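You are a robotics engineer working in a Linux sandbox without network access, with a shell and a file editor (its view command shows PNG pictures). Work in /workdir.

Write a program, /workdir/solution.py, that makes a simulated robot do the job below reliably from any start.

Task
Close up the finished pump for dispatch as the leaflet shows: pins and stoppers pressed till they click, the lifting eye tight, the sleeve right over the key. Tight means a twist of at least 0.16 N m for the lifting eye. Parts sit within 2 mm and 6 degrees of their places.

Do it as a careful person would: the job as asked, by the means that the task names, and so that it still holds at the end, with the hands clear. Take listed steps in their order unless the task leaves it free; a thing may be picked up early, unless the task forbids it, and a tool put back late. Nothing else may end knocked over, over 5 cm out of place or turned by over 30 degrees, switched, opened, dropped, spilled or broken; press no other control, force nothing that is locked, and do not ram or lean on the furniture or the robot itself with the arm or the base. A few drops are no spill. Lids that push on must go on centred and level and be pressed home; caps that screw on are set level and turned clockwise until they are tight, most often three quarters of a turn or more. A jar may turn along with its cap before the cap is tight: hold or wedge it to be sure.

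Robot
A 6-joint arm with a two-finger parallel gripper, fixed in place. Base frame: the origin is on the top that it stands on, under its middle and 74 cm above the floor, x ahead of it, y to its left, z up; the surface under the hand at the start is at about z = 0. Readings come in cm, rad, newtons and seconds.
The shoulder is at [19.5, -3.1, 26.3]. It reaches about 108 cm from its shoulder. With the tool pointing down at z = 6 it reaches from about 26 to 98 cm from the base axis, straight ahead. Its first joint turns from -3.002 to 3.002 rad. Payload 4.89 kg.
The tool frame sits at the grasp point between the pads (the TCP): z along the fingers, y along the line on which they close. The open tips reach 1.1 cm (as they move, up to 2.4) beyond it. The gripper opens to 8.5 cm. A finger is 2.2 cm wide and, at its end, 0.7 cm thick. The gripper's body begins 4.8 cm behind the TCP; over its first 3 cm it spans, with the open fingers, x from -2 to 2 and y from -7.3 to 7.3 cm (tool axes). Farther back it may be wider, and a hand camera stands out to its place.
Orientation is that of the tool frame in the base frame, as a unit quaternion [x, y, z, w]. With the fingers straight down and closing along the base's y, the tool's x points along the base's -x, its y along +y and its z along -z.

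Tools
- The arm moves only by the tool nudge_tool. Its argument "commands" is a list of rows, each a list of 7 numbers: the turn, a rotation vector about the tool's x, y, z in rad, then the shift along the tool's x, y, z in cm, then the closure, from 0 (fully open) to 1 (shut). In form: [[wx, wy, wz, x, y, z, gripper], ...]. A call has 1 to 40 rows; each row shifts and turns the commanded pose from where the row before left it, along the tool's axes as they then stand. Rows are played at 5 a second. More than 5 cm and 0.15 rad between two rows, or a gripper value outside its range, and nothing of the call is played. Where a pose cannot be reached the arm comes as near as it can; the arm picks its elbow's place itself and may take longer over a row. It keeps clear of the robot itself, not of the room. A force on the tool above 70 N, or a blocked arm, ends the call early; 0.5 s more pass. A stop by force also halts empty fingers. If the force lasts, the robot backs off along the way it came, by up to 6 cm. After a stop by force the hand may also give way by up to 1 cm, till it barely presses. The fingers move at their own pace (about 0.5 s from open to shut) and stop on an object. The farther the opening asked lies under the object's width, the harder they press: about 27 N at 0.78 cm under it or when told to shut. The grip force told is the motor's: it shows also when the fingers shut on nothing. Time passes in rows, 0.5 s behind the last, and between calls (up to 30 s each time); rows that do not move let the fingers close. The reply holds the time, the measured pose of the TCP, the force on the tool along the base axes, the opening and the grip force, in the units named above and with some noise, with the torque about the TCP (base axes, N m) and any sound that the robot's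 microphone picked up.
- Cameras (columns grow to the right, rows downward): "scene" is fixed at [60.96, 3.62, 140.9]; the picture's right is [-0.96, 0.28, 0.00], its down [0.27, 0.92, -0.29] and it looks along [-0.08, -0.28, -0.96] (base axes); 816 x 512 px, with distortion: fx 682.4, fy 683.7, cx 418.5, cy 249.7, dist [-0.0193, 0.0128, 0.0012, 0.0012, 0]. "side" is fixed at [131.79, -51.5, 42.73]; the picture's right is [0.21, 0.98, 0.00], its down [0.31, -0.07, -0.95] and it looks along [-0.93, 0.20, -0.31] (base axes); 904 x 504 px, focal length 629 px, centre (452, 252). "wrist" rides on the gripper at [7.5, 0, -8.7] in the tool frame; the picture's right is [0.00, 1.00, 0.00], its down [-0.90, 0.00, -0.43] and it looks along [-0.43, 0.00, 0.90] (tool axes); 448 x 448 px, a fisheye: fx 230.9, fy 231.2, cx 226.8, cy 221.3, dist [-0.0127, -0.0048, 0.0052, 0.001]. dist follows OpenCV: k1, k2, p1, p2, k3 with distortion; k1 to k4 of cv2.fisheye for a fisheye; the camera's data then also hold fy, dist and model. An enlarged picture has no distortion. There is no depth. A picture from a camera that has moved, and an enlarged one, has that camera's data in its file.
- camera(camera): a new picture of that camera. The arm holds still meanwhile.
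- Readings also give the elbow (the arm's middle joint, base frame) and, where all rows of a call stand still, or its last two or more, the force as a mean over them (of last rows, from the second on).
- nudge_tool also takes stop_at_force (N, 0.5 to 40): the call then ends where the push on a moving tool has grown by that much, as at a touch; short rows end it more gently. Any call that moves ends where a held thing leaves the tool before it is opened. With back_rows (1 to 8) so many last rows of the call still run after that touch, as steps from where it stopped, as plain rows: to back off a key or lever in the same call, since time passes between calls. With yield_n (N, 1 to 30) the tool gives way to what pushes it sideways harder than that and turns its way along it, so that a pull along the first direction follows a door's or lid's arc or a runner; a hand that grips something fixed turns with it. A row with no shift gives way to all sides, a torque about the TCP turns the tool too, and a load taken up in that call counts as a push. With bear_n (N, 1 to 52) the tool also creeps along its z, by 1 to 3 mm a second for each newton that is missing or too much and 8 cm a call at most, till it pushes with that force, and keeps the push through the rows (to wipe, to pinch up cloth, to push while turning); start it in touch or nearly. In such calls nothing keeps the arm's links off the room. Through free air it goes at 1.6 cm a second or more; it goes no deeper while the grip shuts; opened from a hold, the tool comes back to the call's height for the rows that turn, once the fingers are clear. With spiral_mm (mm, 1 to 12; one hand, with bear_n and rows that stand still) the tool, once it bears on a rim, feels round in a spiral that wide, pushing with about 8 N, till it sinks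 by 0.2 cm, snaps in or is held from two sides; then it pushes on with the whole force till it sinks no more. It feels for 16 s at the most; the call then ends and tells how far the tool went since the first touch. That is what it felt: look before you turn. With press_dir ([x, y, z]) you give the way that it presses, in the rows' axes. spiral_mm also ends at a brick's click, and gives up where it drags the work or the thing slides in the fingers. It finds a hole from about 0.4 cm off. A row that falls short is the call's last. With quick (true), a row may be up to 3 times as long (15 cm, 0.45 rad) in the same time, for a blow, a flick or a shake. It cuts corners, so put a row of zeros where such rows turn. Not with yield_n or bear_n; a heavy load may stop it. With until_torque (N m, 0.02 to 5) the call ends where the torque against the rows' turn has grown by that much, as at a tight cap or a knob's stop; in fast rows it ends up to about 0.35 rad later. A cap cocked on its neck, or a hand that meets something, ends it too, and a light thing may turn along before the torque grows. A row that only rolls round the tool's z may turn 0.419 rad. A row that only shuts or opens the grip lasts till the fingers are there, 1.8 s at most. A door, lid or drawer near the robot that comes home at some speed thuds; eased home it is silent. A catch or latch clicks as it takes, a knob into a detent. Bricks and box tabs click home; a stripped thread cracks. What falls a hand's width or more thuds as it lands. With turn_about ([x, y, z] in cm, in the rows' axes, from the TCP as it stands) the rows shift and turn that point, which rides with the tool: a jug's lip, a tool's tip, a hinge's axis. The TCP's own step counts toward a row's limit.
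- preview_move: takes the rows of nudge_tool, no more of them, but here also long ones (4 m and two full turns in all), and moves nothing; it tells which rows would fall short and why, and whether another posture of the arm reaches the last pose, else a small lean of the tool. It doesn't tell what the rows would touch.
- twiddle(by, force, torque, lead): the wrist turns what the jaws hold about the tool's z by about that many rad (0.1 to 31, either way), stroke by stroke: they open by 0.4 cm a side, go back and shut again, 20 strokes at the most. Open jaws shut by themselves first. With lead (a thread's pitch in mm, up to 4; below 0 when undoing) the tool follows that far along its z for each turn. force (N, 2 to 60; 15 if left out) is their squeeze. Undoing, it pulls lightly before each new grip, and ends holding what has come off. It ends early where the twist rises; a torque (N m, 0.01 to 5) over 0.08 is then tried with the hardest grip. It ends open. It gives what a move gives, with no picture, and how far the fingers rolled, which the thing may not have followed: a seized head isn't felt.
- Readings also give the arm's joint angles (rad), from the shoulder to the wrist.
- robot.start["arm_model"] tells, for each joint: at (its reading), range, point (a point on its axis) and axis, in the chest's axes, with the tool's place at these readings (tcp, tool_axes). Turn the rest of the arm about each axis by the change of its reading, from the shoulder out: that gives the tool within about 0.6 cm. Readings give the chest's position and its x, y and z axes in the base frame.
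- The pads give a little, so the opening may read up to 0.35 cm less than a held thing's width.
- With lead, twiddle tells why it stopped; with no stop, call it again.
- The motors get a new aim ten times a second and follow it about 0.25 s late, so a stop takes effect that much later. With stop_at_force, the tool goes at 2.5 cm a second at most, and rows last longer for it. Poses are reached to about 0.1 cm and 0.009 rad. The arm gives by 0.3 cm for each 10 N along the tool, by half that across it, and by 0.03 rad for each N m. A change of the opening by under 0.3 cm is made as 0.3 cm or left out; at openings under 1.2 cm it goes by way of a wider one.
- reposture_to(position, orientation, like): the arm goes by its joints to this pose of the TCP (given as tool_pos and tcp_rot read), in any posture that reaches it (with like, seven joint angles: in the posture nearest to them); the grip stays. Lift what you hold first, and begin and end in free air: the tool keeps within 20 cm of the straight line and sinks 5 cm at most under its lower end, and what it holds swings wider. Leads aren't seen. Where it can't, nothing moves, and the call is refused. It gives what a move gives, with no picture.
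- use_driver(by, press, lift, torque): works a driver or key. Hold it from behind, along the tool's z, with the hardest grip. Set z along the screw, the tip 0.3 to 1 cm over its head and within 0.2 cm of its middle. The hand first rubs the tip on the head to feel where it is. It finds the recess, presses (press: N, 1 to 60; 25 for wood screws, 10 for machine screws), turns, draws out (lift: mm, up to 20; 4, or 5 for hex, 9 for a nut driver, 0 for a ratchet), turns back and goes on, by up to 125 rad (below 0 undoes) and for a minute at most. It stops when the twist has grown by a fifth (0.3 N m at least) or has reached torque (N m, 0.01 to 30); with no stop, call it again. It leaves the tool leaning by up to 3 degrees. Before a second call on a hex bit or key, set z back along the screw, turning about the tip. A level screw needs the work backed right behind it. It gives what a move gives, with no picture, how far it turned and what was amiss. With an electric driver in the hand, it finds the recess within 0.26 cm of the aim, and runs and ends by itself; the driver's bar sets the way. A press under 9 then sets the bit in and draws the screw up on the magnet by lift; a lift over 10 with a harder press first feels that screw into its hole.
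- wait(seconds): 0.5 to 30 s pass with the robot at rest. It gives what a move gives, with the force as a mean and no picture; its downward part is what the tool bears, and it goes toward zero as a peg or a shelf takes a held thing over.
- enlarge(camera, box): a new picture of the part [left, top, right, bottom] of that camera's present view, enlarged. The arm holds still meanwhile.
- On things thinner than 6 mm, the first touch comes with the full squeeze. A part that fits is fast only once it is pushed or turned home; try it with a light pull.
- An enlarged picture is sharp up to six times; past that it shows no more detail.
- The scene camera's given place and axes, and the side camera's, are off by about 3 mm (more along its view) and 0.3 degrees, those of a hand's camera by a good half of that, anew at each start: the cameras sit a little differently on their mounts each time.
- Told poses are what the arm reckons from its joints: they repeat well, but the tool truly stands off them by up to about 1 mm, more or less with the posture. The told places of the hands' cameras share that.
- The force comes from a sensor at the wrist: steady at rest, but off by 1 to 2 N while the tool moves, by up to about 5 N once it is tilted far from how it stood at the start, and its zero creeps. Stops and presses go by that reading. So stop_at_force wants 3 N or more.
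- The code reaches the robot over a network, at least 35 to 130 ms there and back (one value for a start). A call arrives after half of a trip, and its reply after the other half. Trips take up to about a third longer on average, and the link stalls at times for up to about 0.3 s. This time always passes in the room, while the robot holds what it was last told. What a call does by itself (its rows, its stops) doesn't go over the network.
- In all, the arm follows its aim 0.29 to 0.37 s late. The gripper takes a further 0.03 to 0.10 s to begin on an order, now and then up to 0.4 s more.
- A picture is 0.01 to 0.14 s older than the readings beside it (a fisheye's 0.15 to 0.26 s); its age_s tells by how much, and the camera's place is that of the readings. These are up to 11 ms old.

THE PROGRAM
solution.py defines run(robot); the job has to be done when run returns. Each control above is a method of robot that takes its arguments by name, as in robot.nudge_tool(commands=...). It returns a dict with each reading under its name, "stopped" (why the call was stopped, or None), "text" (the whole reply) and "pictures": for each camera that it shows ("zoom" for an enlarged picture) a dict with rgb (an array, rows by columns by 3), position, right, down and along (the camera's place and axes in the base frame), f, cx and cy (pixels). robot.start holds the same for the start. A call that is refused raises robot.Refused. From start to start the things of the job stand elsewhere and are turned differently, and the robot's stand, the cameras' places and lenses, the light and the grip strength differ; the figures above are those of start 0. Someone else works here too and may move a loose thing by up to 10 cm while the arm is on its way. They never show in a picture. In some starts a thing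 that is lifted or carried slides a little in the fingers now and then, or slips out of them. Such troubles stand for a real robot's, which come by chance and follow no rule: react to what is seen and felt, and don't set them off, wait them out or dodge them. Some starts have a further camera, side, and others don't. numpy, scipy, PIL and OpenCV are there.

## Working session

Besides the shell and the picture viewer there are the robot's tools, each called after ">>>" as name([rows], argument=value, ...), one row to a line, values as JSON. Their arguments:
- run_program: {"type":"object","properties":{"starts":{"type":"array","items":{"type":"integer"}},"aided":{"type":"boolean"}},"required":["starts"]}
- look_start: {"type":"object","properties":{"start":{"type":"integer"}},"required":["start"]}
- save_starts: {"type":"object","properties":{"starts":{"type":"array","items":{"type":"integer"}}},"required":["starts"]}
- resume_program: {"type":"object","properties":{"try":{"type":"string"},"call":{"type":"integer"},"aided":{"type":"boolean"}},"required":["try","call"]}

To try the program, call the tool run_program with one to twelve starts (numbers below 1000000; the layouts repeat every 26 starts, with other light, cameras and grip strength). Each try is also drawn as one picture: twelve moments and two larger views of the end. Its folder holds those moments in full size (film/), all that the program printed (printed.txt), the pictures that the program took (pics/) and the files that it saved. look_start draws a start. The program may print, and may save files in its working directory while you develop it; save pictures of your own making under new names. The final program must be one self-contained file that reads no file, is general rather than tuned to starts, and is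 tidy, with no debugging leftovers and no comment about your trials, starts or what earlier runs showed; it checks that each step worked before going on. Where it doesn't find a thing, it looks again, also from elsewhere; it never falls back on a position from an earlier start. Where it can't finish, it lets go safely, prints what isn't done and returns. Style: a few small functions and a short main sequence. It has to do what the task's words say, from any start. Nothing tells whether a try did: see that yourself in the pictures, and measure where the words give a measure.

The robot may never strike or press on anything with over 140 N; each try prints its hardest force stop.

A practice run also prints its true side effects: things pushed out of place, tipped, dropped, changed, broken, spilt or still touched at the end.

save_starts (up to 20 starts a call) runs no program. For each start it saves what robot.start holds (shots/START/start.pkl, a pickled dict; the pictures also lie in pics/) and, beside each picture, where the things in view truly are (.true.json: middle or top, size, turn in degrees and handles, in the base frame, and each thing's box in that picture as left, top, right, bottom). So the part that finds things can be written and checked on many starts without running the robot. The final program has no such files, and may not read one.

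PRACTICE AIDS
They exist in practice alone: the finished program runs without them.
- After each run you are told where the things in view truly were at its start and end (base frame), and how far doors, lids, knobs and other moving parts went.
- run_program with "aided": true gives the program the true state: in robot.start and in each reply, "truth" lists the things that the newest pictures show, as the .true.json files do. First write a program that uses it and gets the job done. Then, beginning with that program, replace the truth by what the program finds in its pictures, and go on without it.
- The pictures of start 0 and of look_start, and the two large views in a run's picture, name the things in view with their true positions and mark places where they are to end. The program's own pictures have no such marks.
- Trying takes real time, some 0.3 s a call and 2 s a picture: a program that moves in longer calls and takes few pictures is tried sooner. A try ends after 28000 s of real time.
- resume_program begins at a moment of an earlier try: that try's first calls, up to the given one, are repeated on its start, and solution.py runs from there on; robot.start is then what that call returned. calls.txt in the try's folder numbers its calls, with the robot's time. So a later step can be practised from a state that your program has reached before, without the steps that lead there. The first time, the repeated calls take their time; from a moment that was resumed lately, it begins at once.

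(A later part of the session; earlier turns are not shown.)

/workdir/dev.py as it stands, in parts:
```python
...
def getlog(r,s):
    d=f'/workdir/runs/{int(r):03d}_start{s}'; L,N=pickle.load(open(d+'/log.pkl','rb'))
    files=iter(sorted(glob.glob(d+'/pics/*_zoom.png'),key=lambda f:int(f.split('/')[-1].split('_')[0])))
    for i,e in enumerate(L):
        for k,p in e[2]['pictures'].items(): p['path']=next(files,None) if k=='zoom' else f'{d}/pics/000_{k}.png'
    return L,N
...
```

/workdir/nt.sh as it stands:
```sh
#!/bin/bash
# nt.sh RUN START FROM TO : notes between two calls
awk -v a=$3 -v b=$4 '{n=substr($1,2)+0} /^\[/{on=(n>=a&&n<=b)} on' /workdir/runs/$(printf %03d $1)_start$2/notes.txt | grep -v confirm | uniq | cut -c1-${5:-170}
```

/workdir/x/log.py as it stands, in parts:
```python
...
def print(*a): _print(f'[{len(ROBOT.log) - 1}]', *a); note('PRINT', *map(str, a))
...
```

View /workdir/runs/029_start40/film.png

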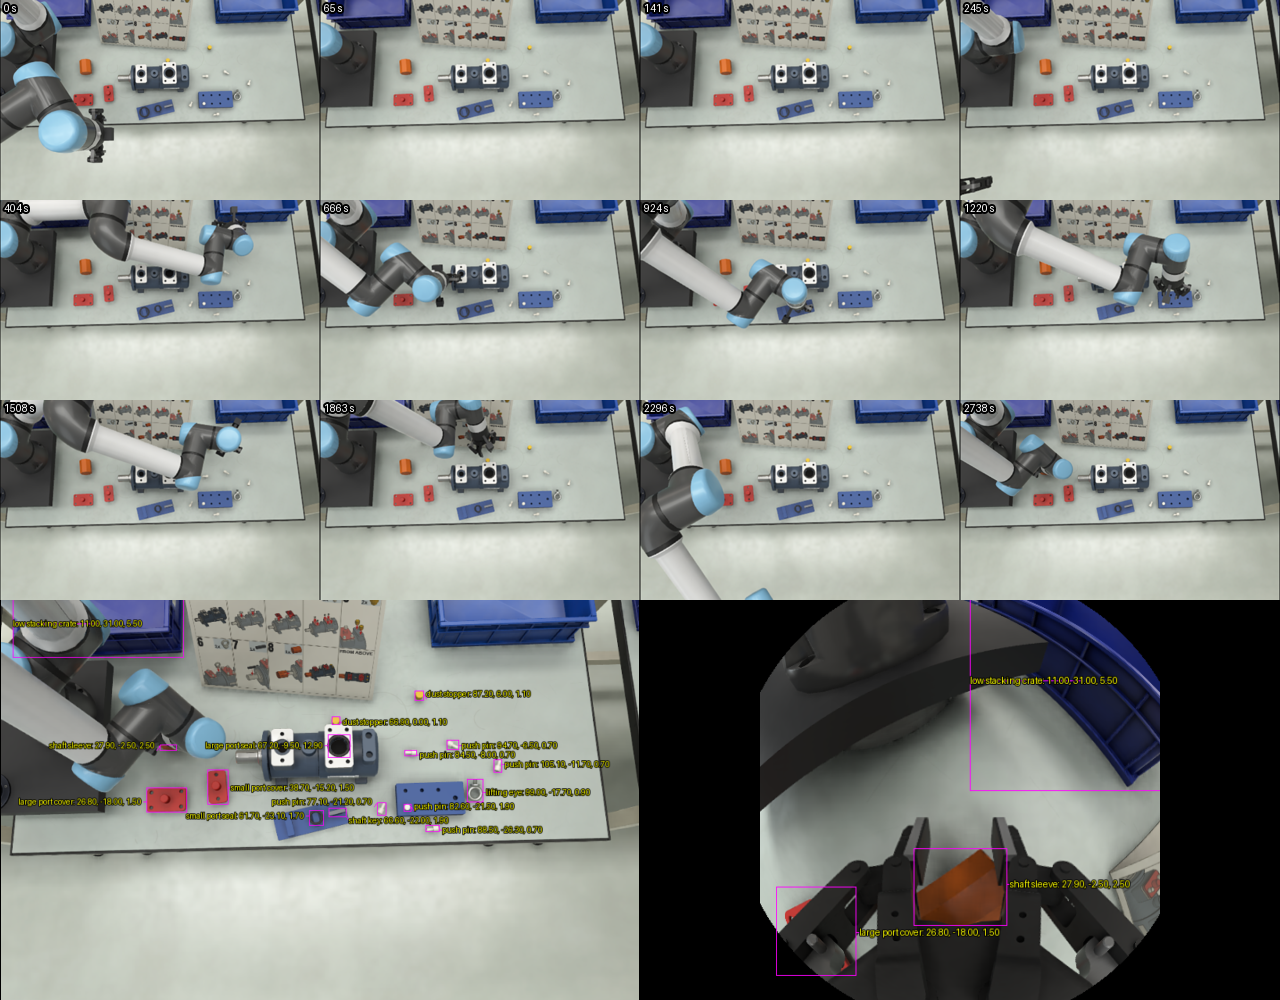

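```bash
cd /workdir && grep confirm runs/029_start40/notes.txt | head -70 | cut -c1-120; grep -n "70 N\|force" runs/029_start40/calls.txt | head
```

```text
[18] confirm rack 0.88 [ 88.51 -19.59   1.05] True
[19] confirm rest 0.55 [ 60.53 -23.44   0.68] True
[20] confirm large cover 0.98 [ 26.85 -17.92   1.45] True
[21] confirm small cover 0.98 [ 38.72 -15.2    1.45] True
[22] confirm sleeve 0.93 [27.95 -2.44  2.5 ] True
[24] confirm large seal 0.62 [ 99.41 -18.21   0.18] True
[25] confirm small seal 0.85 [ 99.35 -18.5    0.19] True
[26] confirm key 0.19 [ 98.37 -16.49   0.45] False
[27] confirm pin 0.95 [ 82.88 -21.59   1.9 ] True
[28] confirm pin 0.67 [ 88.57 -26.46   0.7 ] True
[29] confirm pin 0.69 [ 77.2  -21.29   0.7 ] True
[31] confirm large seal 0.97 [ 55.46 -24.57   1.64] True
[32] confirm key 0.96 [ 66.61 -22.09   1.85] True
[34] confirm stopper 0.91 [87.42  5.97  1.1 ] True
[35] confirm stopper 0.84 [66.98 -0.06  1.1 ] True
[36] confirm pin 0.12 [ 90.01 -17.95   1.9 ] True
[37] confirm pin 0.14 [ 90.01 -21.9    1.9 ] True
[38] confirm pin 0.14 [ 82.74 -17.71   1.9 ] True
[39] confirm pin 0.18 [ 86.52 -21.88   1.9 ] True
[40] confirm pin 0.18 [ 86.56 -17.89   1.9 ] True
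[41] confirm pin 0.74 [84.61 -8.11  0.7 ] True
[44] confirm pin 0.18 [ 90.12 -17.9    1.9 ] True
[45] confirm pin 0.19 [ 82.59 -17.73   1.9 ] True
[46] confirm pin 0.19 [ 86.52 -17.92   1.9 ] True
[47] confirm pin 0.14 [ 90.01 -21.91   1.9 ] True
[48] confirm pin 0.18 [ 86.51 -21.89   1.9 ] True
[49] confirm pin 0.7 [105.28 -11.87   0.7 ] True
[50] confirm pin 0.62 [94.84 -6.58  0.7 ] True
[53] confirm eye 0.26 [ 75.96 -23.8    0.95] False
[56] confirm eye 0.27 [26.29 23.09  0.95] True
[57] confirm eye 0.16 [86.82 -9.59  0.95] False
[60] confirm eye 0.22 [23.31 21.82  0.95] True
[63] confirm eye 0.31 [97.45 21.48  0.95] True
[64] confirm eye 0.22 [94.38 23.2   0.95] True
[66] confirm eye 0.32 [ 28.94 -19.26   0.95] False
[68] confirm eye 0.18 [27.31 21.46  0.95] True
[69] confirm eye 0.24 [23.27 22.15  0.95] True
[70] confirm eye 0.3 [15.13 21.74  0.95] True
[72] confirm eye 0.43 [ 99.07 -17.88   0.95] False
[73] confirm eye 0.14 [ 98.15 -20.97   0.95] False
[75] confirm eye 0.31 [97.45 21.62  0.95] True
[76] confirm eye 0.11 [85.83 -9.96  0.95] False
[77] confirm eye 0.25 [94.4  23.22  0.95] True
[82] confirm eye 0.31 [14.89 21.93  0.95] True
[83] confirm eye 0.23 [23.41 21.93  0.95] True
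[84] confirm eye 0.17 [27.16 21.36  0.95] True
[87] confirm eye 0.35 [97.33 21.36  0.95] True
[91] confirm eye 0.44 [ 98.89 -17.94   0.95] False
[98] confirm eye 0.57 [ 99.12 -17.65   0.95] False
[99] confirm eye 0.23 [ 76.13 -23.82   0.95] False
[102] confirm eye 0.25 [27.43 21.38  0.95] True
[103] confirm eye 0.15 [86.94 -9.21  0.95] False
[105] confirm eye -0.03 [ 54.04 -14.38   0.95] False
[107] confirm eye 0.33 [23.12 21.92  0.95] True
[110] confirm eye 0.27 [97.48 21.48  0.95] True
[111] confirm eye 0.25 [94.38 23.19  0.95] True
[113] confirm eye 0.15 [ 29.01 -16.23   0.95] False
[115] confirm eye 0.23 [23.3  21.83  0.95] True
[116] confirm eye 0.24 [27.38 21.32  0.95] True
[118] confirm eye 0.54 [ 99.12 -17.64   0.95] False
[119] confirm eye 0.36 [ 99.56 -19.28   0.95] False
[121] confirm eye 0.32 [97.38 21.48  0.95] True
[122] confirm eye 0.23 [93.91 23.19  0.95] True
[123] confirm eye 0.18 [87.   -9.51  0.95] False
[128] confirm eye 0.31 [23.33 22.05  0.95] True
[131] confirm eye 0.36 [97.43 21.53  0.95] True
[218] confirm rack 0.88 [ 88.51 -19.6    1.05] True
[219] confirm rest 0.7 [ 60.53 -23.44   0.68] True
[220] confirm large cover 0.98 [ 26.85 -17.92   1.45] True
[221] confirm small cover 0.98 [ 38.72 -15.2    1.45] True
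```

```bash
cd /workdir && for s in 41 42 43 44 45 46 47; do echo == $s; grep -E "SCAN|SURVEY" runs/029_start$s/notes.txt | head -3; awk '/SCAN/{exit} /confirm/' runs/029_start$s/notes.txt | cut -c1-70 | tr '\n' ';' | cut -c1-2400; echo; done
```

```text
== 41
[67] SCAN 52 lacks [] 108
[67] SURVEY 0 lacks [] 108
[138] SCAN 0 lacks [] 149
[18] confirm rack 0.91 [ 88.3  -19.37   1.05] True;[19] confirm rest 0.58 [ 66.17 -23.53   0.67] True;[20] confirm large cover 0.97 [ 29.59 -24.07   1.45] True;[21] confirm small cover 0.98 [35.52  1.14  1.45] True;[22] confirm sleeve 0.93 [24.93 -7.28  2.5 ] True;[24] confirm key 0.44 [ 89.51 -23.76   0.45] False;[25] confirm pin 0.73 [ 85.5  -11.75   0.7 ] True;[26] confirm pin 0.68 [ 98.59 -12.27   0.7 ] True;[27] confirm pin 0.66 [ 89.95 -24.32   0.7 ] True;[28] confirm pin 0.6 [ 78.25 -15.41   0.7 ] True;[29] confirm pin 0.63 [ 84.   -26.72   0.7 ] True;[31] confirm large seal 0.95 [ 61.08 -22.56   1.63] True;[32] confirm small seal 0.96 [ 67.34 -23.79   1.63] True;[33] confirm key 0.93 [ 72.22 -24.75   1.85] True;[35] confirm stopper 0.91 [88.55 -2.21  1.1 ] True;[36] confirm stopper 0.91 [83.85 -4.48  1.1 ] True;[37] confirm eye 0.32 [79.18 19.31  0.95] False;[38] confirm eye 0.21 [48.46  8.    0.95] False;[39] confirm eye 0.23 [69.57 15.87  0.95] False;[40] confirm pin 0.19 [ 90.06 -17.73   1.9 ] True;[41] confirm pin 0.19 [ 82.62 -21.83   1.9 ] True;[42] confirm pin 0.15 [ 86.48 -17.65   1.9 ] True;[43] confirm pin 0.21 [ 82.61 -17.87   1.9 ] True;[45] confirm pin 0.05 [ 13.41 -33.77   0.7 ] True;[47] confirm eye 0.35 [96.48 21.53  0.95] True;[48] confirm eye 0.32 [104.67  21.67   0.95] True;[49] confirm pin 0.12 [ 90.22 -17.64   1.9 ] True;[50] confirm pin 0.19 [ 86.54 -17.81   1.9 ] True;[51] confirm pin 0.17 [ 86.32 -21.69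   1.9 ] True;[52] confirm pin 0.19 [ 82.79 -17.79   1.9 ] True;[53] confirm pin 0.13 [ 82.68 -21.59   1.9 ] True;[54] confirm pin 0.17 [ 90.31 -21.76   1.9 ] True;[56] confirm eye 0.26 [23.38 21.21  0.95] True;[57] confirm eye 0.21 [27.08 21.3   0.95] True;[58] confirm pin 0.0 [ 51.6  -12.28   0.7 ] False;[60] confirm eye 0.64 [ 99.86 -27.63   0.95] True;[61] confirm pin 0.15 [ 82.83 -21.89   1.9 ] True;[62] confirm pin 0.15 [ 90.3  -21.67   1.9 ] True;[63] confirm pin 0.18 [ 82.79 -17.8    1.9 ] True;[64] confirm pin 0.16 [ 86.55 -21.68   1.9 ] True;[65] confirm pin 0.13 [ 90.29 -17.68   1.9 ] True;[66] confirm pin 0.13 [ 86.43 -17.64   1.9 ] True;[67] confirm pin 0.64 [ 93.3  -28.31   0.7 ] True;

== 42
[55] SCAN 40 lacks [] 90
[55] SURVEY 0 lacks [] 90
[210] SCAN 0 lacks [] 120
[18] confirm rack 0.9 [88.41 -4.55  1.05] True;[19] confirm rest 0.59 [54.89 -8.65  0.68] True;[20] confirm large cover 0.98 [20.95 -2.73  1.45] True;[21] confirm small cover 0.98 [34.31  1.2   1.45] True;[22] confirm sleeve 0.91 [32.21 15.44  2.5 ] True;[24] confirm large seal 0.55 [ 99.7  -12.85   0.19] True;[25] confirm large seal 0.33 [73.34  1.92  0.19] False;[26] confirm small seal 0.6 [ 99.86 -11.91   0.19] True;[27] confirm key 0.46 [71.94  0.44  0.45] False;[28] confirm key 0.32 [100.06  -9.33   0.45] True;[29] confirm key 0.37 [81.09 -2.85  0.45] False;[30] confirm key 0.33 [82.52 -7.77  0.45] False;[31] confirm key 0.11 [ 86.51 -16.41   0.45] True;[32] confirm eye 0.34 [100.43 -11.51   0.95] True;[33] confirm pin 0.85 [90.39 -2.59  1.9 ] True;[34] confirm pin 0.73 [ 84.04 -11.09   0.7 ] True;[35] confirm pin 0.69 [75.63 -7.22  0.7 ] True;[36] confirm pin 0.63 [86.19  2.22  0.7 ] True;[37] confirm pin 0.59 [ 77.25 -13.25   0.7 ] True;[38] confirm pin 0.57 [99.27 -9.27  0.7 ] True;[40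] confirm large seal 0.95 [49.71 -8.24  1.64] True;[41] confirm small seal 0.97 [56.08 -8.78  1.64] True;[42] confirm key 0.92 [61.05 -9.19  1.85] True;[44] confirm stopper 0.89 [87.43 15.37  1.1 ] True;[45] confirm stopper 0.9 [90.8   9.01  1.1 ] True;[47] confirm eye 0.05 [ 10.27 -19.06   0.95] True;[48] confirm eye 0.1 [45.4  17.65  0.95] False;[50] confirm eye 0.34 [100.49 -11.41   0.95] False;[52] confirm eye 0.26 [ 12.93 -15.88   0.95] True;[53] confirm eye 0.29 [23.31 -1.9   0.95] False;[55] confirm eye 0.6 [ 99.24 -13.01   0.95] True;

== 43
[40] SCAN 25 lacks [] 46
[40] SURVEY 0 lacks [] 46
[109] SCAN 0 lacks [] 96
[18] confirm rack 0.83 [ 59.11 -70.84   1.05] True;[19] confirm rest 0.57 [ 40.3  -49.76   0.68] True;[20] confirm large cover 0.98 [ 21.95 -12.26   1.45] True;[21] confirm small cover 0.98 [ 22.79 -30.55   1.45] True;[22] confirm sleeve 0.93 [30.94 -6.03  2.5 ] True;[24] confirm small seal 0.58 [ 70.1  -73.02   0.18] True;[25] confirm key 0.14 [ 65.07 -70.88   0.45] False;[26] confirm key 0.34 [ 66.38 -72.61   0.45] False;[27] confirm eye 0.59 [ 68.73 -72.94   0.95] True;[28] confirm pin 0.94 [ 56.4  -70.57   1.9 ] True;[29] confirm pin 0.93 [ 58.66 -73.63   1.9 ] True;[30] confirm pin 0.94 [ 54.15 -67.5    1.9 ] True;[31] confirm pin 0.6 [ 65.86 -70.08   0.7 ] True;[32] confirm pin 0.63 [ 70.57 -76.8    0.7 ] True;[33] confirm pin 0.62 [ 46.34 -61.09   0.7 ] True;[35] confirm large seal 0.96 [ 37.46 -45.37   1.64] True;[36] confirm small seal 0.96 [ 40.9  -50.77   1.64] True;[37] confirm key 0.95 [ 43.59 -54.98   1.85] True;[39] confirm stopper 0.91 [ 71.83 -50.26   1.1 ] True;[40] confirm stopper 0.91 [ 67.43 -55.43   1.1 ] True;

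== 44
[125] SCAN 110 lacks ['eye'] 247
[185] SURVEY 60 lacks [] 546
[330] SCAN 6 lacks [] 626
[18] confirm rack 0.96 [ 88.33 -19.51   1.05] True;[19] confirm rest 0.62 [ 55.88 -22.2    0.68] True;[20] confirm large cover 0.97 [19.15 -9.87  1.45] True;[21] confirm small cover 0.97 [ 37.06 -13.38   1.45] True;[22] confirm sleeve 0.95 [38.81 -1.24  2.5 ] True;[24] confirm stopper 0.91 [92.79 -4.48  1.1 ] True;[25] confirm large seal 0.6 [ 99.04 -24.45   0.19] True;[26] confirm small seal 0.86 [ 98.89 -23.91   0.19] True;[27] confirm pin 0.76 [ 87.55 -27.05   0.7 ] True;[28] confirm pin 0.7 [ 74.73 -24.95   0.7 ] True;[29] confirm pin 0.77 [84.52 -9.35  0.7 ] True;[30] confirm pin 0.65 [ 99.59 -11.69   0.7 ] True;[32] confirm large seal 0.94 [ 50.78 -23.14   1.64] True;[33] confirm key 0.92 [ 61.98 -21.11   1.85] True;[35] confirm stopper 0.92 [81.24 -3.45  1.1 ] True;[36] confirm pin 0.79 [87.23 -4.69  0.7 ] True;[38] confirm eye 0.0 [ 18.79 -11.37   0.95] False;[39] confirm pin 0.29 [63.93 -1.7   0.7 ] True;[41] confirm eye 0.35 [96.8  21.32  0.95] True;[42] confirm eye 0.28 [93.21 22.54  0.95] True;[43] confirm pin 0.15 [ 86.24 -17.64   1.9 ] True;[44] confirm pin 0.14 [ 82.57 -17.59   1.9 ] True;[45] confirm pin 0.12 [ 90.13 -17.84   1.9 ] True;[46] confirm pin 0.15 [ 90.12 -21.79   1.9 ] True;[47] confirm pin 0.12 [ 82.75 -21.45   1.9 ] True;[48] confirm pin 0.13 [ 86.33 -21.54   1.9 ] True;[50] confirm eye 0.27 [22.63 21.92  0.95] True;[51] confirm eye 0.17 [27.19 21.55  0.95] True;[53] confirm pin 0.15 [ 90.17 -17.81   1.9 ] True;[54] confirm pin 0.14 [ 82.57 -17.59   1.9 ] True;[55] confirm pin 0.13 [ 86.37 -21.56   1.9 ] True;[56] confirm pin 0.15 [ 90.01 -21.79   1.9 ] True;[57] confirm pin 0.11 [ 82.88 -21.54   1.9 ] True;[58] confirm pin 0.15 [ 86.42 -17.8    1.9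 ] True;[59] confirm pin 0.74 [ 93.86 -27.45   0.7 ] True;[61] confirm eye 0.07 [ 85.43 -27.88   0.95] False;[62] confirm eye 0.12 [ 93.65 -30.01   0.95] False;[64] confirm eye 0.19 [93.04 22.46  0.95] True;[67] confirm eye 0.3 [22.65 21.67  0.95] True;[70] confirm eye 0.36 [96.79 21.32  0.95] True;[71] confirm eye 0.25 [93.12 22.71  0.95] True;[73] confirm eye 0.23 [ 37.16 -15.66   0.95] False;[75] confirm eye 0.3 [22.47 21.84  0.95] True;[78] confirm eye 0.36 [96.79 21.32  0.95] True;[79] confirm eye 0.23 [92.98 22.76  0.95] True;[84] confirm eye 0.25 [22.87 21.63  0.95] True;[86] confirm eye 0.68 [ 99.27 -24.47   0.95] False;[88] confirm eye 0.2 [92.73 21.16  0.95] True;[96] confir

== 45
[126] SCAN 111 lacks ['eye'] 292
[130] SURVEY 4 lacks [] 308
[207] SCAN 5 lacks [] 342
[18] confirm rack 0.92 [ 88.37 -19.52   1.05] True;[19] confirm rest 0.56 [ 62.37 -24.25   0.68] True;[20] confirm large cover 0.98 [ 26.82 -14.59   1.45] True;[21] confirm small cover 0.98 [ 37.7  -19.5    1.45] True;[22] confirm sleeve 0.93 [47.5   3.95  2.5 ] True;[24] confirm small seal 0.82 [ 98.7  -15.03   0.19] True;[25] confirm key 0.03 [100.82 -31.41   0.45] True;[26] confirm key 0.35 [102.72 -11.91   0.45] True;[27] confirm key 0.39 [ 96.97 -16.58   0.45] False;[28] confirm eye 0.54 [ 98.01 -15.89   0.95] False;[29] confirm pin 0.94 [ 86.53 -17.52   1.9 ] True;[30] confirm pin 0.94 [ 82.74 -17.52   1.9 ] True;[31] confirm pin 0.7 [103.08 -11.26   0.7 ] True;[32] confirm pin 0.69 [ 74.9  -26.77   0.7 ] True;[33] confirm pin 0.63 [ 74.26 -21.81   0.7 ] True;[35] confirm large seal 0.98 [ 57.18 -24.46   1.64] True;[36] confirm key 0.94 [ 68.55 -24.02   1.85] True;[37] confirm pin 0.36 [ 70.43 -25.76   0.7 ] False;[39] confirm stopper 0.91 [83.86 -4.3   1.1 ] True;[40] confirm stopper 0.91 [88.13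  5.39  1.1 ] True;[41] confirm eye 0.18 [ 79.45 -30.6    0.95] True;[42] confirm pin 0.13 [ 89.82 -17.85   1.9 ] True;[43] confirm pin 0.15 [ 89.86 -21.69   1.9 ] True;[44] confirm pin 0.14 [ 82.3  -21.79   1.9 ] True;[45] confirm pin 0.17 [ 86.19 -21.53   1.9 ] True;[46] confirm pin 0.68 [ 81.25 -29.67   0.7 ] True;[53] confirm eye 0.15 [27.11 21.4   0.95] True;[54] confirm eye 0.2 [93.98 23.13  0.95] True;[57] confirm eye 0.32 [14.82 21.73  0.95] True;[58] confirm eye 0.34 [23.17 21.55  0.95] True;[60] confirm eye 0.6 [ 98.11 -15.93   0.95] False;[62] confirm eye 0.28 [96.75 21.15  0.95] True;[64] confirm eye 0.13 [ 37.89 -14.69   0.95] False;[66] confirm eye 0.3 [23.08 21.71  0.95] True;[67] confirm eye 0.14 [26.99 21.52  0.95] True;[70] confirm eye 0.31 [97.29 21.35  0.95] True;[71] confirm eye 0.3 [105.16  21.14   0.95] True;[76] confirm eye 0.29 [23.15 21.69  0.95] True;[77] confirm eye 0.08 [27.04 21.43  0.95] True;[80] confirm eye 0.24 [97.01 21.19  0.95] True;[81] confirm eye 0.32 [105.42  21.5    0.95] True;[82] confirm eye 0.2 [94.26 23.06  0.95] True;[86] confirm eye 0.61 [ 98.09 -15.92   0.95] False;[89] confirm eye 0.14 [ 78.97 -28.94   0.95] False;[92] confirm eye 0.63 [ 98.1  -15.92   0.95] False;[96] confirm eye 0.13 [ 27.88 -17.27   0.95] False;[98] confirm eye -0.05 [94.01 26.78  0.95] True;[101] confirm eye 0.21 [22.86 21.78  0.95] True;[10

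== 46
[157] SCAN 142 lacks ['eye'] 298
[216] SURVEY 59 lacks [] 586
[357] SCAN 89 lacks ['eye'] 848
[18] confirm rack 0.96 [31.36 -0.43  1.05] True;[19] confirm rest 0.59 [61.38  0.74  0.68] True;[20] confirm large cover 0.99 [90.84 -0.48  1.45] True;[21] confirm small cover 0.99 [79.98 -2.58  1.45] True;[22] confirm sleeve 0.89 [ 91.12 -14.79   2.5 ] True;[24] confirm large seal 0.59 [25.7  -6.79  0.19] False;[25] confirm small seal 0.92 [25.65 -7.17  0.18] True;[26] confirm key 0.63 [38.6   1.42  0.45] False;[27] confirm key 0.31 [25.73 -5.48  0.45] False;[28] confirm key 0.67 [38.78 -2.23  0.45] False;[29] confirm eye 0.7 [25.17 -6.86  0.95] False;[30] confirm pin 0.66 [ 32.8  -16.15   0.7 ] True;[31] confirm pin 0.63 [32.63  7.07  0.7 ] True;[32] confirm pin 0.45 [ 38.74 -10.32   0.7 ] True;[33] confirm pin 0.26 [24.55 -6.62  0.7 ] False;[35] confirm large seal 0.96 [66.58  0.52  1.64] True;[36] confirm key 0.95 [55.11  0.94  1.85] True;[37] confirm pin 0.66 [48.74  5.68  0.7 ] True;[38] confirm pin 0.41 [68.59 -1.99  0.7 ] False;[40] confirm stopper 0.92 [ 42.78 -24.62   1.1 ] True;[41] confirm eye 0.17 [ 63.11 -37.06   0.95] False;[42] confirm pin 0.15 [37.42 -2.25  1.9 ] True;[43] confirm pin 0.12 [37.65  1.44  1.9 ] True;[44] confirm pin 0.18 [33.93 -2.46  1.9 ] True;[45] confirm pin 0.15 [33.88  1.45  1.9 ] True;[46] confirm pin 0.67 [40.34  6.25  0.7 ] True;[47] confirm pin 0.44 [68.59 -1.99  0.7 ] False;[48] confirm pin 0.63 [42.97 -1.81  0.7 ] True;[49] confirm pin 0.51 [ 38.84 -10.49   0.7 ] True;[51] confirm eye 0.26 [ 92.86 -41.57   0.95] True;[53] confirm stopper 0.91 [ 36.07 -23.47   1.1 ] True;[54] confirm eye 0.25 [ 53.27 -36.04   0.95] False;[56] confirm eye 0.32 [ 96.46 -41.43   0.95] True;[57] confirm eye 0.3 [ 92.69 -42.94   0.95] True;[59] confirm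 eye 0.68 [25.17 -6.86  0.95] False;[62] confirm eye 0.25 [ 63.31 -36.97   0.95] False;[65] confirm eye 0.17 [86.49  3.29  0.95] False;[66] confirm eye 0.34 [ 96.57 -41.6    0.95] True;[67] confirm eye 0.29 [104.62 -41.58   0.95] True;[69] confirm eye 0.68 [25.17 -6.86  0.95] False;[71] confirm eye 0.7 [25.17 -6.87  0.95] False;[72] confirm eye 0.22 [ 63.39 -36.98   0.95] False;[73] confirm eye 0.33 [ 26.44 -45.21   0.95] True;[76] confirm eye 0.31 [ 96.17 -41.43   0.95] True;[77] confirm eye 0.32 [ 92.8  -43.13   0.95] True;[79] confirm eye 0.03 [46.77 -6.39  0.95] False;[80] confirm eye 0.66 [25.17 -6.87  0.95] False;[82] confirm eye 0.69 [25.17 -6.86  0.95] False;[83] confirm eye 0.1 [32

== 47
[122] SCAN 107 lacks [] 150
[122] SURVEY 0 lacks [] 151
[194] SCAN 0 lacks [] 197
[18] confirm rack 0.83 [ 28.3  -11.79   1.05] True;[19] confirm rest 0.62 [ 52.38 -36.2    0.68] True;[20] confirm large cover 0.98 [ 69.   -71.96   1.45] True;[21] confirm small cover 0.98 [ 63.99 -45.     1.45] True;[22] confirm sleeve 0.94 [ 57.72 -61.11   2.5 ] True;[24] confirm stopper 0.9 [ 21.71 -16.65   1.1 ] True;[25] confirm key 0.1 [26.15  2.93  0.45] True;[26] confirm key 0.66 [ 32.72 -17.94   0.45] False;[27] confirm key 0.11 [ 34.56 -14.93   0.45] False;[28] confirm eye 0.6 [24.1  -8.02  3.57] True;[29] confirm pin 0.88 [28.21 -9.01  1.9 ] True;[30] confirm pin 0.87 [ 25.56 -12.     1.9 ] True;[31] confirm pin 0.71 [ 33.63 -21.52   0.7 ] True;[32] confirm pin 0.37 [ 26.55 -19.51   0.7 ] True;[34] confirm large seal 0.97 [ 56.28 -39.63   1.63] True;[35] confirm small seal 0.96 [ 51.5  -35.4    1.63] True;[36] confirm key 0.93 [ 47.76 -32.1    1.85] True;[37] confirm pin 0.68 [ 41.99 -22.73   0.7 ] True;[39] confirm stopper 0.91 [ 19.92 -30.85   1.1 ] True;[40] confirm pin 0.12 [ 31.75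 -11.85   1.9 ] True;[41] confirm pin 0.1 [ 28.79 -14.72   1.9 ] True;[42] confirm pin 0.11 [ 34.21 -14.29   1.9 ] True;[43] confirm pin 0.06 [ 31.59 -17.25   1.9 ] True;[44] confirm pin 0.76 [ 40.27 -28.39   0.7 ] True;[45] confirm pin 0.48 [ 26.24 -19.57   0.7 ] True;[47] confirm pin 0.26 [ 66.09 -42.65   0.7 ] False;[49] confirm pin 0.14 [ 34.52 -14.41   1.9 ] True;[50] confirm pin 0.18 [ 31.89 -17.02   1.9 ] True;[51] confirm pin 0.2 [ 28.97 -14.59   1.9 ] True;[52] confirm pin 0.4 [ 26.45 -19.59   0.7 ] True;[55] confirm pin 0.48 [ 26.25 -19.57   0.7 ] True;[57] confirm pin 0.04 [ 64.8 -43.2   0.7] False;[59] confirm pin 0.13 [  7.2  -83.22   0.7 ] True;[63] confirm pin 0.15 [ 31.64 -17.11   1.9 ] True;[64] confirm pin 0.11 [ 29.15 -14.72   1.9 ] True;[65] confirm pin 0.14 [ 34.56 -14.33   1.9 ] True;[66] confirm pin 0.11 [ 31.51 -11.65   1.9 ] True;[67] confirm pin 0.46 [ 26.25 -19.57   0.7 ] True;[69] confirm pin 0.13 [ 28.79 -14.74   1.9 ] True;[70] confirm pin 0.46 [ 26.25 -19.57   0.7 ] True;[71] confirm pin 0.21 [-12.24 -48.49   0.7 ] True;[74] confirm pin 0.0 [ 50.49 -54.51   0.7 ] True;[76] confirm pin 0.14 [ 31.52 -11.65   1.9 ] True;[77] confirm pin 0.13 [ 34.21 -14.23   1.9 ] True;[78] confirm pin 0.14 [ 28.79 -14.71   1.9 ] True;[79] confirm pin 0.11 [ 31.76 -17.45   1.9 ] True;[80] confirm pin 0.45 [ 26.24 -19.57   0.7 ] True;[82] confirm pin 0.03 
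```

```bash
cd /workdir && for x in "41 100 113" "42 178 189" "43 70 120" "45 243 254" "47 158 169" "44 606 617"; do set -- $x; echo == $1; ./nt.sh 29 $1 $2 $3 200 | grep -E "PLAN|hover|gripped|PRINT|locate"; done; echo; ./nt.sh 29 41 250 520 150 | grep -vE "rank|free|leads|SCAN|SURVEY|examine"
```

```text
== 41
[105] PLAN large cover 0.46 True [ 29.59 -24.07   1.45] width 2 tilts [15. 15.]
[108] hover large cover 0.94 [-0.1  -0.03 -0.  ]  0.94
[111] gripped 1.24 0.0 2 [ 0.03  0.01 -0.01] True
[113] PRINT large cover: the fingers missed the large cover
== 42
[181] PLAN pin 2.17 True [ 84.04 -11.09   0.7 ] width 1.4 tilts [15. 75.]
[184] hover pin 0.63 [0.06 0.07 0.  ]  0.63
[187] gripped 0.61 0.0 1.4 [-0.   -0.03 -0.03] True
[189] PRINT pin: the fingers missed the pin
== 43
[75] PLAN large cover 1.06 True [ 21.95 -12.26   1.45] width 2 tilts [30. 30.]
[78] hover large cover 0.96 [-0.12 -0.14  0.  ]  0.96
[82] gripped 1.23 0.0 2 [-0.13 -0.01 -0.03] True
[84] PRINT large cover: the fingers missed the large cover
[109] locate large cover 0.95 [16.55 -5.11  1.44] [0. 0. 1.]
[109] PLAN large cover 3.02 True [16.55 -5.11  1.44] width 2 tilts [53. 53.]
[112] hover large cover 0.9 [ 0.01 -0.03 -0.  ]  0.9
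[116] gripped 1.93 32.4 2 [ 0.07 -0.02 -0.07] True
[117] PRINT large cover: the arm was stopped: out of reach
== 45
[245] PLAN small cover 0.42 True [ 37.7  -19.5    1.45] width 2 tilts [15. 15.]
[248] hover small cover 0.97 [ 0.04 -0.08  0.  ]  0.97
[252] gripped 1.25 0.0 2 [-0.03 -0.02  0.12] True
[254] PRINT small cover: the fingers missed the small cover
== 47
[160] PLAN large cover 0.47 True [ 69.   -71.96   1.45] width 2 tilts [15. 15.]
[163] hover large cover 0.91 [ 0.1   0.03 -0.  ]  0.91
[167] gripped 1.24 0.0 2 [ 0.   -0.03  0.01] True
[169] PRINT large cover: the fingers missed the large cover
== 44
[608] locate eye 0.6 [ 73.9  -23.6    0.94] [-0.82 -0.53 -0.21]
[608] PLAN eye 2.2 True [ 73.9  -23.6    0.94] width 3.8 tilts [45. 57.]
[611] hover eye 0.64 [-0.15 -0.08 -0.  ]  0.63
[615] gripped 3.2 6.9 3.8 [-0.36 -0.03 -0.41] True
[617] PRINT eye: the fingers missed the eye

[253] STATE 7 pin 163
[253] PLAN pin 5.34 False [ 98.59 -12.28   0.7 ] width 2.85 tilts [15.  5.]
[256] hover pin 0.61 [ 0.09 -0.07 -0.  ]  0.61
[260] gripped 2.88 31.3 2.85 [-0.06 -0.01  0.09] True
[262] HEARD stopped in row 6: the held thing left the tool; the commanded pose is now the measured one
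[262] PRINT pin: the arm was stopped: stopped in row 6: the held thing left the tool; the commanded pose is now the measured one
[282] locate pin 0.62 [ 90.06 -24.32   0.69] [ 0.98 -0.21  0.  ]
[287] locate pin 0.47 [ 78.35 -15.44   0.68] [0.16 0.99 0.  ]
[291] locate pin 0.11 [ 86.74 -21.23   2.07] [-0.14 -0.23 -0.96]
[296] PLAN pin 4.16 True [ 63.93 -28.96   0.7 ] width 1.4 tilts [15. 75.]
[299] hover pin 0.69 [ 0.02 -0.11 -0.  ]  0.69
[303] gripped 1.36 19.9 1.4 [ 0.02 -0.12 -0.  ] True
[306] hand pin 0.68 [ 0.05 -0.    0.01] [-0.  0.  0.] slid 0.67 [-0.28 -0.01  0.45] [0.   0.01 0.  ] 19.5
[306] pump [-0.02  0.01  0.06]
[309] in [-0.03  0.04  0.54] 0.67 [0.  2.2 1.4] False False 19.0
[316] press 0.03 [ 0.  -0.2  0.3] True True 0.0
[321] STATE 8 pin 211
[321] PLAN pin 5.56 False [ 78.31 -15.43   0.7 ] width 2.85 tilts [15.  5.]
[324] hover pin 0.61 [-0.02 -0.05 -0.  ]  0.61
[327] gripped 2.83 31.1 2.85 [ 0.01  0.   -0.01] True
[329] HEARD stopped in row 29: the held thing left the tool; the commanded pose is now the measured on
[329] PRINT pin: the arm was stopped: stopped in row 29: the held thing left the tool; the commanded pose is now the measured one
[348] locate pin 0.67 [ 55.98 -24.54   0.69] [-0.53 -0.85  0.  ]
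[348] PLAN pin 2.09 True [ 55.98 -24.54   0.69] width 1.4 tilts [60. 30.]
[351] hover pin 0.69 [ 0.06  0.   -0.  ]  0.68
[355] gripped 1.36 24.7 1.4 [ 0.04 -0.05  0.  ] True
[358] hand pin 0.62 [ 0.08 -0.    0.01] [-0. -0.  0.] slid 0.65 [-0.15  0.    0.29] [-0.   -0.01  0.  ] 24.6
[358] pump [0.04 0.01 0.  ]
[360] in [-0.01 -0.01  0.65] 0.81 [-1.2  0.2  1.4] False False 23.8
[366] press 0.03 [-0.7  0.3  0.4] True True 0.0
[371] STATE 9 pin 241
[371] PLAN pin 11.27 False [ 89.96 -24.32   0.7 ] width 2.85 tilts [30. 30.]
[374] hover pin 0.69 [ 0.09 -0.01 -0.  ]  0.69
[377] gripped 3.8 0.1 2.85 [ 0.46 -0.05 -1.8 ] False
[379] PRINT pin: the fingers missed the pin
[397] locate pin 0.53 [ 90.08 -24.29   0.65] [ 0.98 -0.19  0.  ]
[397] PLAN pin 15.18 False [ 90.08 -24.29   0.65] width 2.85 tilts [30.  0.]
[400] hover pin 0.72 [-0.    0.07 -0.  ]  0.71
[403] gripped 3.8 0.1 2.85 [ 0.46 -0.01 -1.81] False
[405] PRINT pin: the fingers missed the pin
[423] locate pin 0.52 [ 90.08 -24.32   0.68] [ 0.98 -0.19  0.  ]
[423] PLAN pin 16.49 False [ 90.08 -24.32   0.68] width 2.85 tilts [0. 0.]
[426] hover pin 0.29 [-0.03  0.07 -0.  ]  0.32
[426] PRINT pin: the pin is not where it was
[444] locate pin 0.54 [ 90.02 -24.36   0.69] [ 0.98 -0.19  0.  ]
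[444] PLAN pin 15.79 False [ 90.02 -24.36   0.69] width 2.85 tilts [0. 0.]
[447] hover pin 0.28 [ 0.01  0.1  -0.  ]  0.31
[447] PRINT pin: the pin is not where it was
[465] locate pin 0.54 [ 90.08 -24.33   0.69] [ 0.98 -0.19  0.  ]
[465] PLAN pin 16.22 False [ 90.08 -24.33   0.69] width 2.85 tilts [0. 0.]
[468] hover pin 0.31 [-0.02  0.08 -0.  ]  0.3
[468] PRINT pin: the pin is not where it was
[486] locate pin 0.51 [ 90.08 -24.28   0.64] [ 0.98 -0.19  0.  ]
[486] PLAN pin 19.61 False [ 90.08 -24.28   0.64] width 2.85 tilts [15.  5.]
[489] hover pin 0.1 [-0.04  0.01 -0.  ]  0.31
[489] PRINT pin: the pin is not where it was
[507] locate pin 0.53 [ 90.07 -24.29   0.63] [ 0.98 -0.19  0.  ]
[507] PLAN pin 16.94 False [ 90.07 -24.29   0.63] width 2.85 tilts [0. 0.]
[510] hover pin 0.29 [-0.01  0.03 -0.  ]  0.31
[510] PRINT pin: the pin is not where it was
```

```bash
cd /workdir && ./nt.sh 29 44 730 960 150 | grep -vE "rank|leads|SCAN|SURVEY|examine" | head -70; python vw.py 29 44 'hover key' 5 300
```

```text
[731] STATE 13 key 715
[731] PLAN key 0.44 True [ 61.99 -21.1    1.85] width 1 tilts [0. 0.]
[734] hover key 0.93 [ 0.1  -0.01 -0.  ]  0.93
[738] gripped 0.0 23.8 1 [-0.03  0.03 -0.33] True
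[740] PRINT key: the fingers missed the key
[754] free 0.83 [ 62.08 -21.11   1.87] plain [0.85 0.85 0.09 0.13 0.23 0.16]
[754] locate key 0.85 [ 62.08 -21.11   1.87] [0. 0. 1.]
[754] PLAN key 4.01 True [ 62.08 -21.11   1.87] width 1 tilts [15. 15.]
[757] hover key 0.93 [-0.05 -0.03 -0.  ]  0.93
[760] gripped 1.01 22.7 1 [-0.07  0.07 -0.07] True
[762] HEARD stopped in row 5: the held thing left the tool; the commanded pose is now the measured one
[762] PRINT key: the arm was stopped: stopped in row 5: the held thing left the tool; the commanded pose is now the measured one
[776] free 0.8 [ 60.23 -19.58   0.92] plain [0.4  0.36 0.42 0.3 ]
[776] locate key 0.7 [ 60.23 -19.58   0.92] [0.01 0.01 1.  ]
[776] PLAN key 3.95 False [ 60.23 -19.58   0.92] width 4 tilts [15. 16.]
[779] hover key 0.81 [ 0.   -0.02  0.  ]  0.81
[782] gripped 4.97 0.0 4 [-0.03 -0.04 -0.34] False
[784] PRINT key: the fingers missed the key
[798] free 0.77 [ 60.24 -19.56   0.91] plain [0.38 0.34 0.41 0.26]
[798] locate key 0.67 [ 60.24 -19.56   0.91] [0.   0.02 1.  ]
[798] PLAN key 6.67 False [ 60.24 -19.56   0.91] width 4 tilts [45. 46.]
[801] hover key 0.93 [-0.03 -0.04  0.  ]  0.93
[804] gripped 4.97 0.0 4 [ 0.08  0.06 -0.36] False
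[806] PRINT key: the fingers missed the key
[820] free 0.78 [ 60.22 -19.61   0.95] plain [0.38 0.32 0.41 0.25]
[820] locate key 0.68 [ 60.22 -19.61   0.95] [ 0.01 -0.    1.  ]
[820] PLAN key 10.46 False [ 60.22 -19.61   0.95] width 4 tilts [60. 60.]
[823] hover key 0.91 [ 0.03 -0.06 -0.  ]  0.91
[825] gripped 4.97 0.1 4 [ 0.16  0.1  -0.16] False
[827] PRINT key: the fingers missed the key
[841] free 0.69 [ 60.25 -19.49   0.74] plain [0.37 0.36 0.33 0.27]
[841] locate key 0.59 [ 60.25 -19.49   0.74] [0.03 0.03 1.  ]
[841] PLAN key 10.24 False [ 60.25 -19.49   0.74] width 4 tilts [15. 17.]
[844] hover key 0.74 [-0.01  0.03  0.  ]  0.76
[847] gripped 4.91 0.0 4 [-0.03 -0.16 -0.5 ] False
[849] PRINT key: the fingers missed the key
[863] free 0.66 [ 60.25 -19.43   0.64] plain [0.4  0.34 0.36 0.08]
[863] locate key 0.56 [ 60.25 -19.43   0.64] [ 0.1  -0.03  0.99]
[863] PLAN key 13.4 False [ 60.25 -19.43   0.64] width 4 tilts [60. 59.]
[866] hover key 0.83 [-0.01 -0.04  0.  ]  0.83
[868] gripped 4.97 0.0 4 [ 0.27 -0.01 -0.38] False
[870] PRINT key: the fingers missed the key
[884] free 0.77 [ 60.26 -19.57   0.87] plain [0.38 0.38 0.36 0.3 ]
[884] locate key 0.67 [ 60.26 -19.57   0.87] [-0. -0.  1.]
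[884] PLAN key 14.83 False [ 60.26 -19.57   0.87] width 4 tilts [30. 30.]
[887] hover key 0.95 [-0.03 -0.04  0.  ]  0.95
[890] gripped 4.97 0.3 4 [ 0.04 -0.03 -0.47] False
[892] PRINT key: the fingers missed the key
[906] free 0.68 [ 60.3  -19.47   0.72] plain [0.4  0.34 0.44 0.27]
[906] locate key 0.58 [ 60.3  -19.47   0.72] [0.02 0.02 1.  ]
[906] PLAN key 18.74 False [ 60.3  -19.47   0.72] width 4 tilts [15. 16.]
[909] hover key 0.78 [-0.07  0.05  0.  ]  0.78
[912] gripped 4.0 33.8 4 [-0.06  0.05 -0.11] True
[924] free 0.86 [84.11 -7.69  0.48] plain [0.86 0.86 0.83 0.83]
[924] locate key 0.86 [84.1  -7.69  0.48] [0. 0. 1.]
[924] PLAN key 0.33 True [84.1  -7.69  0.48] width 1 tilts [0. 0.]
[927] hover key 0.94 [-0.03  0.01 -0.  ]  0.94
[931] gripped 0.0 23.6 1 [-0.03 -0.02 -0.29] True
[933] PRINT key: the fingers missed the key
[947] free 0.87 [84.1  -7.62  0.46] plain [0.87 0.87 0.83 0.82]
[947] locate key 0.87 [84.1  -7.62  0.46] [0. 0. 1.]
[947] PLAN key 4.06 True [84.1  -7.62  0.46] width 1 tilts [15. 15.]
[950] hover key 0.89 [ 0.01 -0.02 -0.  ]  0.89
[954] gripped 1.01 24.3 1 [-0.02  0.08 -0.  ] True
[957] hand key 0.65 [ 0.01 -0.06  0.  ] [0. 0. 0.] slid 0.8 [ 0.14 -0.07 -0.54] [ 0.  -0.1 -0. ] 23.2
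[957] pump [-0.02 -0.04  0.02]
[959] in [-0.03 -0.01  0.04] 0 [-0.3  2.2  8.3] False False 24.3
[960] in [-0.02 -0.01  0.03] 0 [0.29 1.62 9.7 ] False False 24.3
```

View /workdir/v/a.png

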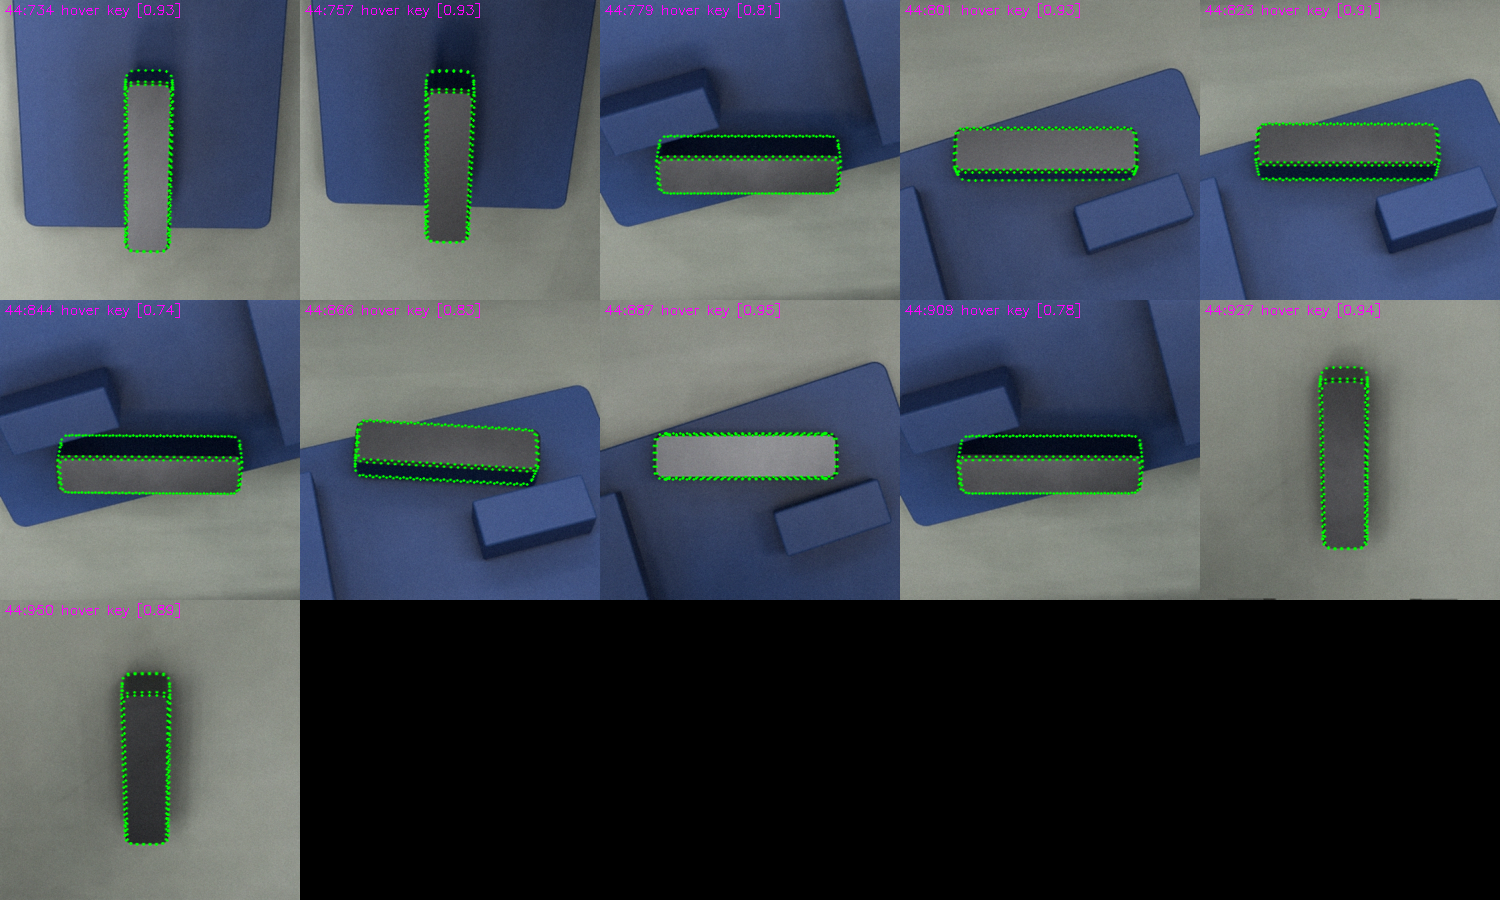

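```bash
cd /workdir && cat > lgv.py <<'E'
"""lgv.py RUN START FROM TO: raw calls"""
import sys; from dev import *
L,N=getlog(sys.argv[1],sys.argv[2])
for i in range(int(sys.argv[3]),int(sys.argv[4])+1):
    n,kw,r=L[i]
    if n!='nudge_tool': print(i,n); continue
    c=np.array(kw['commands']); print(i,len(c),'sum',c[:,3:6].sum(0).round(2),'cl',round(c[-1,6],2),{k:v for k,v in kw.items() if k!='commands'},r['tool_pos'],r['ft_force'],r['gripper_width'],r['gripper_force'],(r['stopped'] or '')[:70])
E
python lgv.py 29 44 735 740; python lgv.py 29 44 780 783;  python lgv.py 29 44 802 805; python lgv.py 29 44 928 932; python lgv.py 29 44 951 954
```

```text
735 3 sum [-0.01 -0.03  5.27] cl 0.78 {} [62.09, -21.1, 6.04] [-0.1, 0.7, 0.6] 1.93 0.0 
736 2 sum [-0.   -0.01 -0.04] cl 0.78 {} [62.1, -21.11, 6.06] [-0.1, 0.6, 0.7] 1.93 0.0 
737 10 sum [0.01 0.   1.73] cl 0.78 {'stop_at_force': 5} [62.12, -21.07, 4.42] [-0.2, 1.2, 0.6] 1.93 0.0 
738 1 sum [0. 0. 0.] cl 0.98 {} [62.12, -21.07, 4.66] [0.7, 2.9, 5.4] 0.0 23.8 
739 1 sum [0. 0. 0.] cl 0.78 {} [62.11, -21.06, 4.65] [-0.3, 1.3, 0.0] 1.87 0.0 
740 3 sum [ 0.   -0.01 -7.  ] cl 0.78 {} [62.11, -21.07, 11.42] [-0.1, 0.8, -0.4] 1.87 0.0 
780 3 sum [ 0.62 -0.07  5.2 ] cl 0.42 {} [60.24, -19.84, 4.98] [-0.2, 0.8, -0.4] 4.97 0.0 
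781 2 sum [ 0.03  0.04 -0.08] cl 0.42 {} [60.17, -19.92, 5.07] [-0.6, 1.1, -0.7] 4.97 0.1 
782 10 sum [ 0.16 -0.02  1.75] cl 0.42 {'stop_at_force': 5} [60.26, -19.69, 3.67] [-1.4, 1.1, 2.0] 4.97 0.0 stopped in row 10: the force on the tool changed by as much as was ask
783 1 sum [0. 0. 0.] cl 0.42 {} [60.26, -19.69, 3.67] [-1.4, 0.8, 0.7] 4.97 0.0 
802 3 sum [-1.55 -0.03  4.63] cl 0.42 {} [60.03, -21.01, 4.71] [-1.6, 0.8, -1.7] 4.97 0.1 
803 2 sum [-0.08 -0.01 -0.05] cl 0.42 {} [60.04, -21.15, 4.63] [-1.6, 1.3, -1.9] 4.97 0.0 
804 9 sum [-0.46 -0.04  1.52] cl 0.42 {'stop_at_force': 5} [60.14, -20.61, 3.54] [-1.1, 1.9, -1.5] 4.97 0.0 stopped in row 9: the force on the tool changed by as much as was aske
805 1 sum [0. 0. 0.] cl 0.42 {} [60.13, -20.62, 3.55] [-1.8, 1.5, -1.7] 4.97 0.1 
928 3 sum [ 0.   -0.01  5.28] cl 0.78 {} [84.03, -7.66, 4.68] [0.3, 0.6, 0.2] 1.87 0.1 
929 2 sum [ 0.03  0.04 -0.03] cl 0.78 {} [84.1, -7.72, 4.69] [-0.2, 0.7, 0.2] 1.87 0.0 
930 10 sum [-0.   -0.05  1.73] cl 0.78 {'stop_at_force': 5} [84.01, -7.63, 3.02] [0.3, 1.2, 0.2] 1.87 0.1 
931 1 sum [0. 0. 0.] cl 0.98 {} [84.04, -7.67, 3.25] [-0.2, 0.9, 4.9] 0.0 23.6 
932 1 sum [0. 0. 0.] cl 0.78 {} [84.03, -7.66, 3.24] [0.4, 0.9, -0.2] 1.87 0.0 
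951 3 sum [0.54 0.09 5.14] cl 0.78 {} [84.24, -7.64, 4.91] [0.3, 0.3, 0.5] 1.87 0.0 
952 2 sum [ 0.07 -0.06  0.04] cl 0.78 {} [84.25, -7.51, 4.84] [0.6, 0.3, 0.1] 1.87 0.1 
953 10 sum [0.18 0.05 1.71] cl 0.78 {'stop_at_force': 5} [84.05, -7.76, 3.13] [0.2, 0.5, 0.6] 1.87 0.1 
954 1 sum [0. 0. 0.] cl 0.98 {} [84.06, -7.76, 3.15] [0.3, 0.4, 0.9] 1.01 24.3 
```

```bash
cd /workdir && python vw.py 29 41 '374,400,426,447,489,397' 4 360
```

```text
(no output)
```

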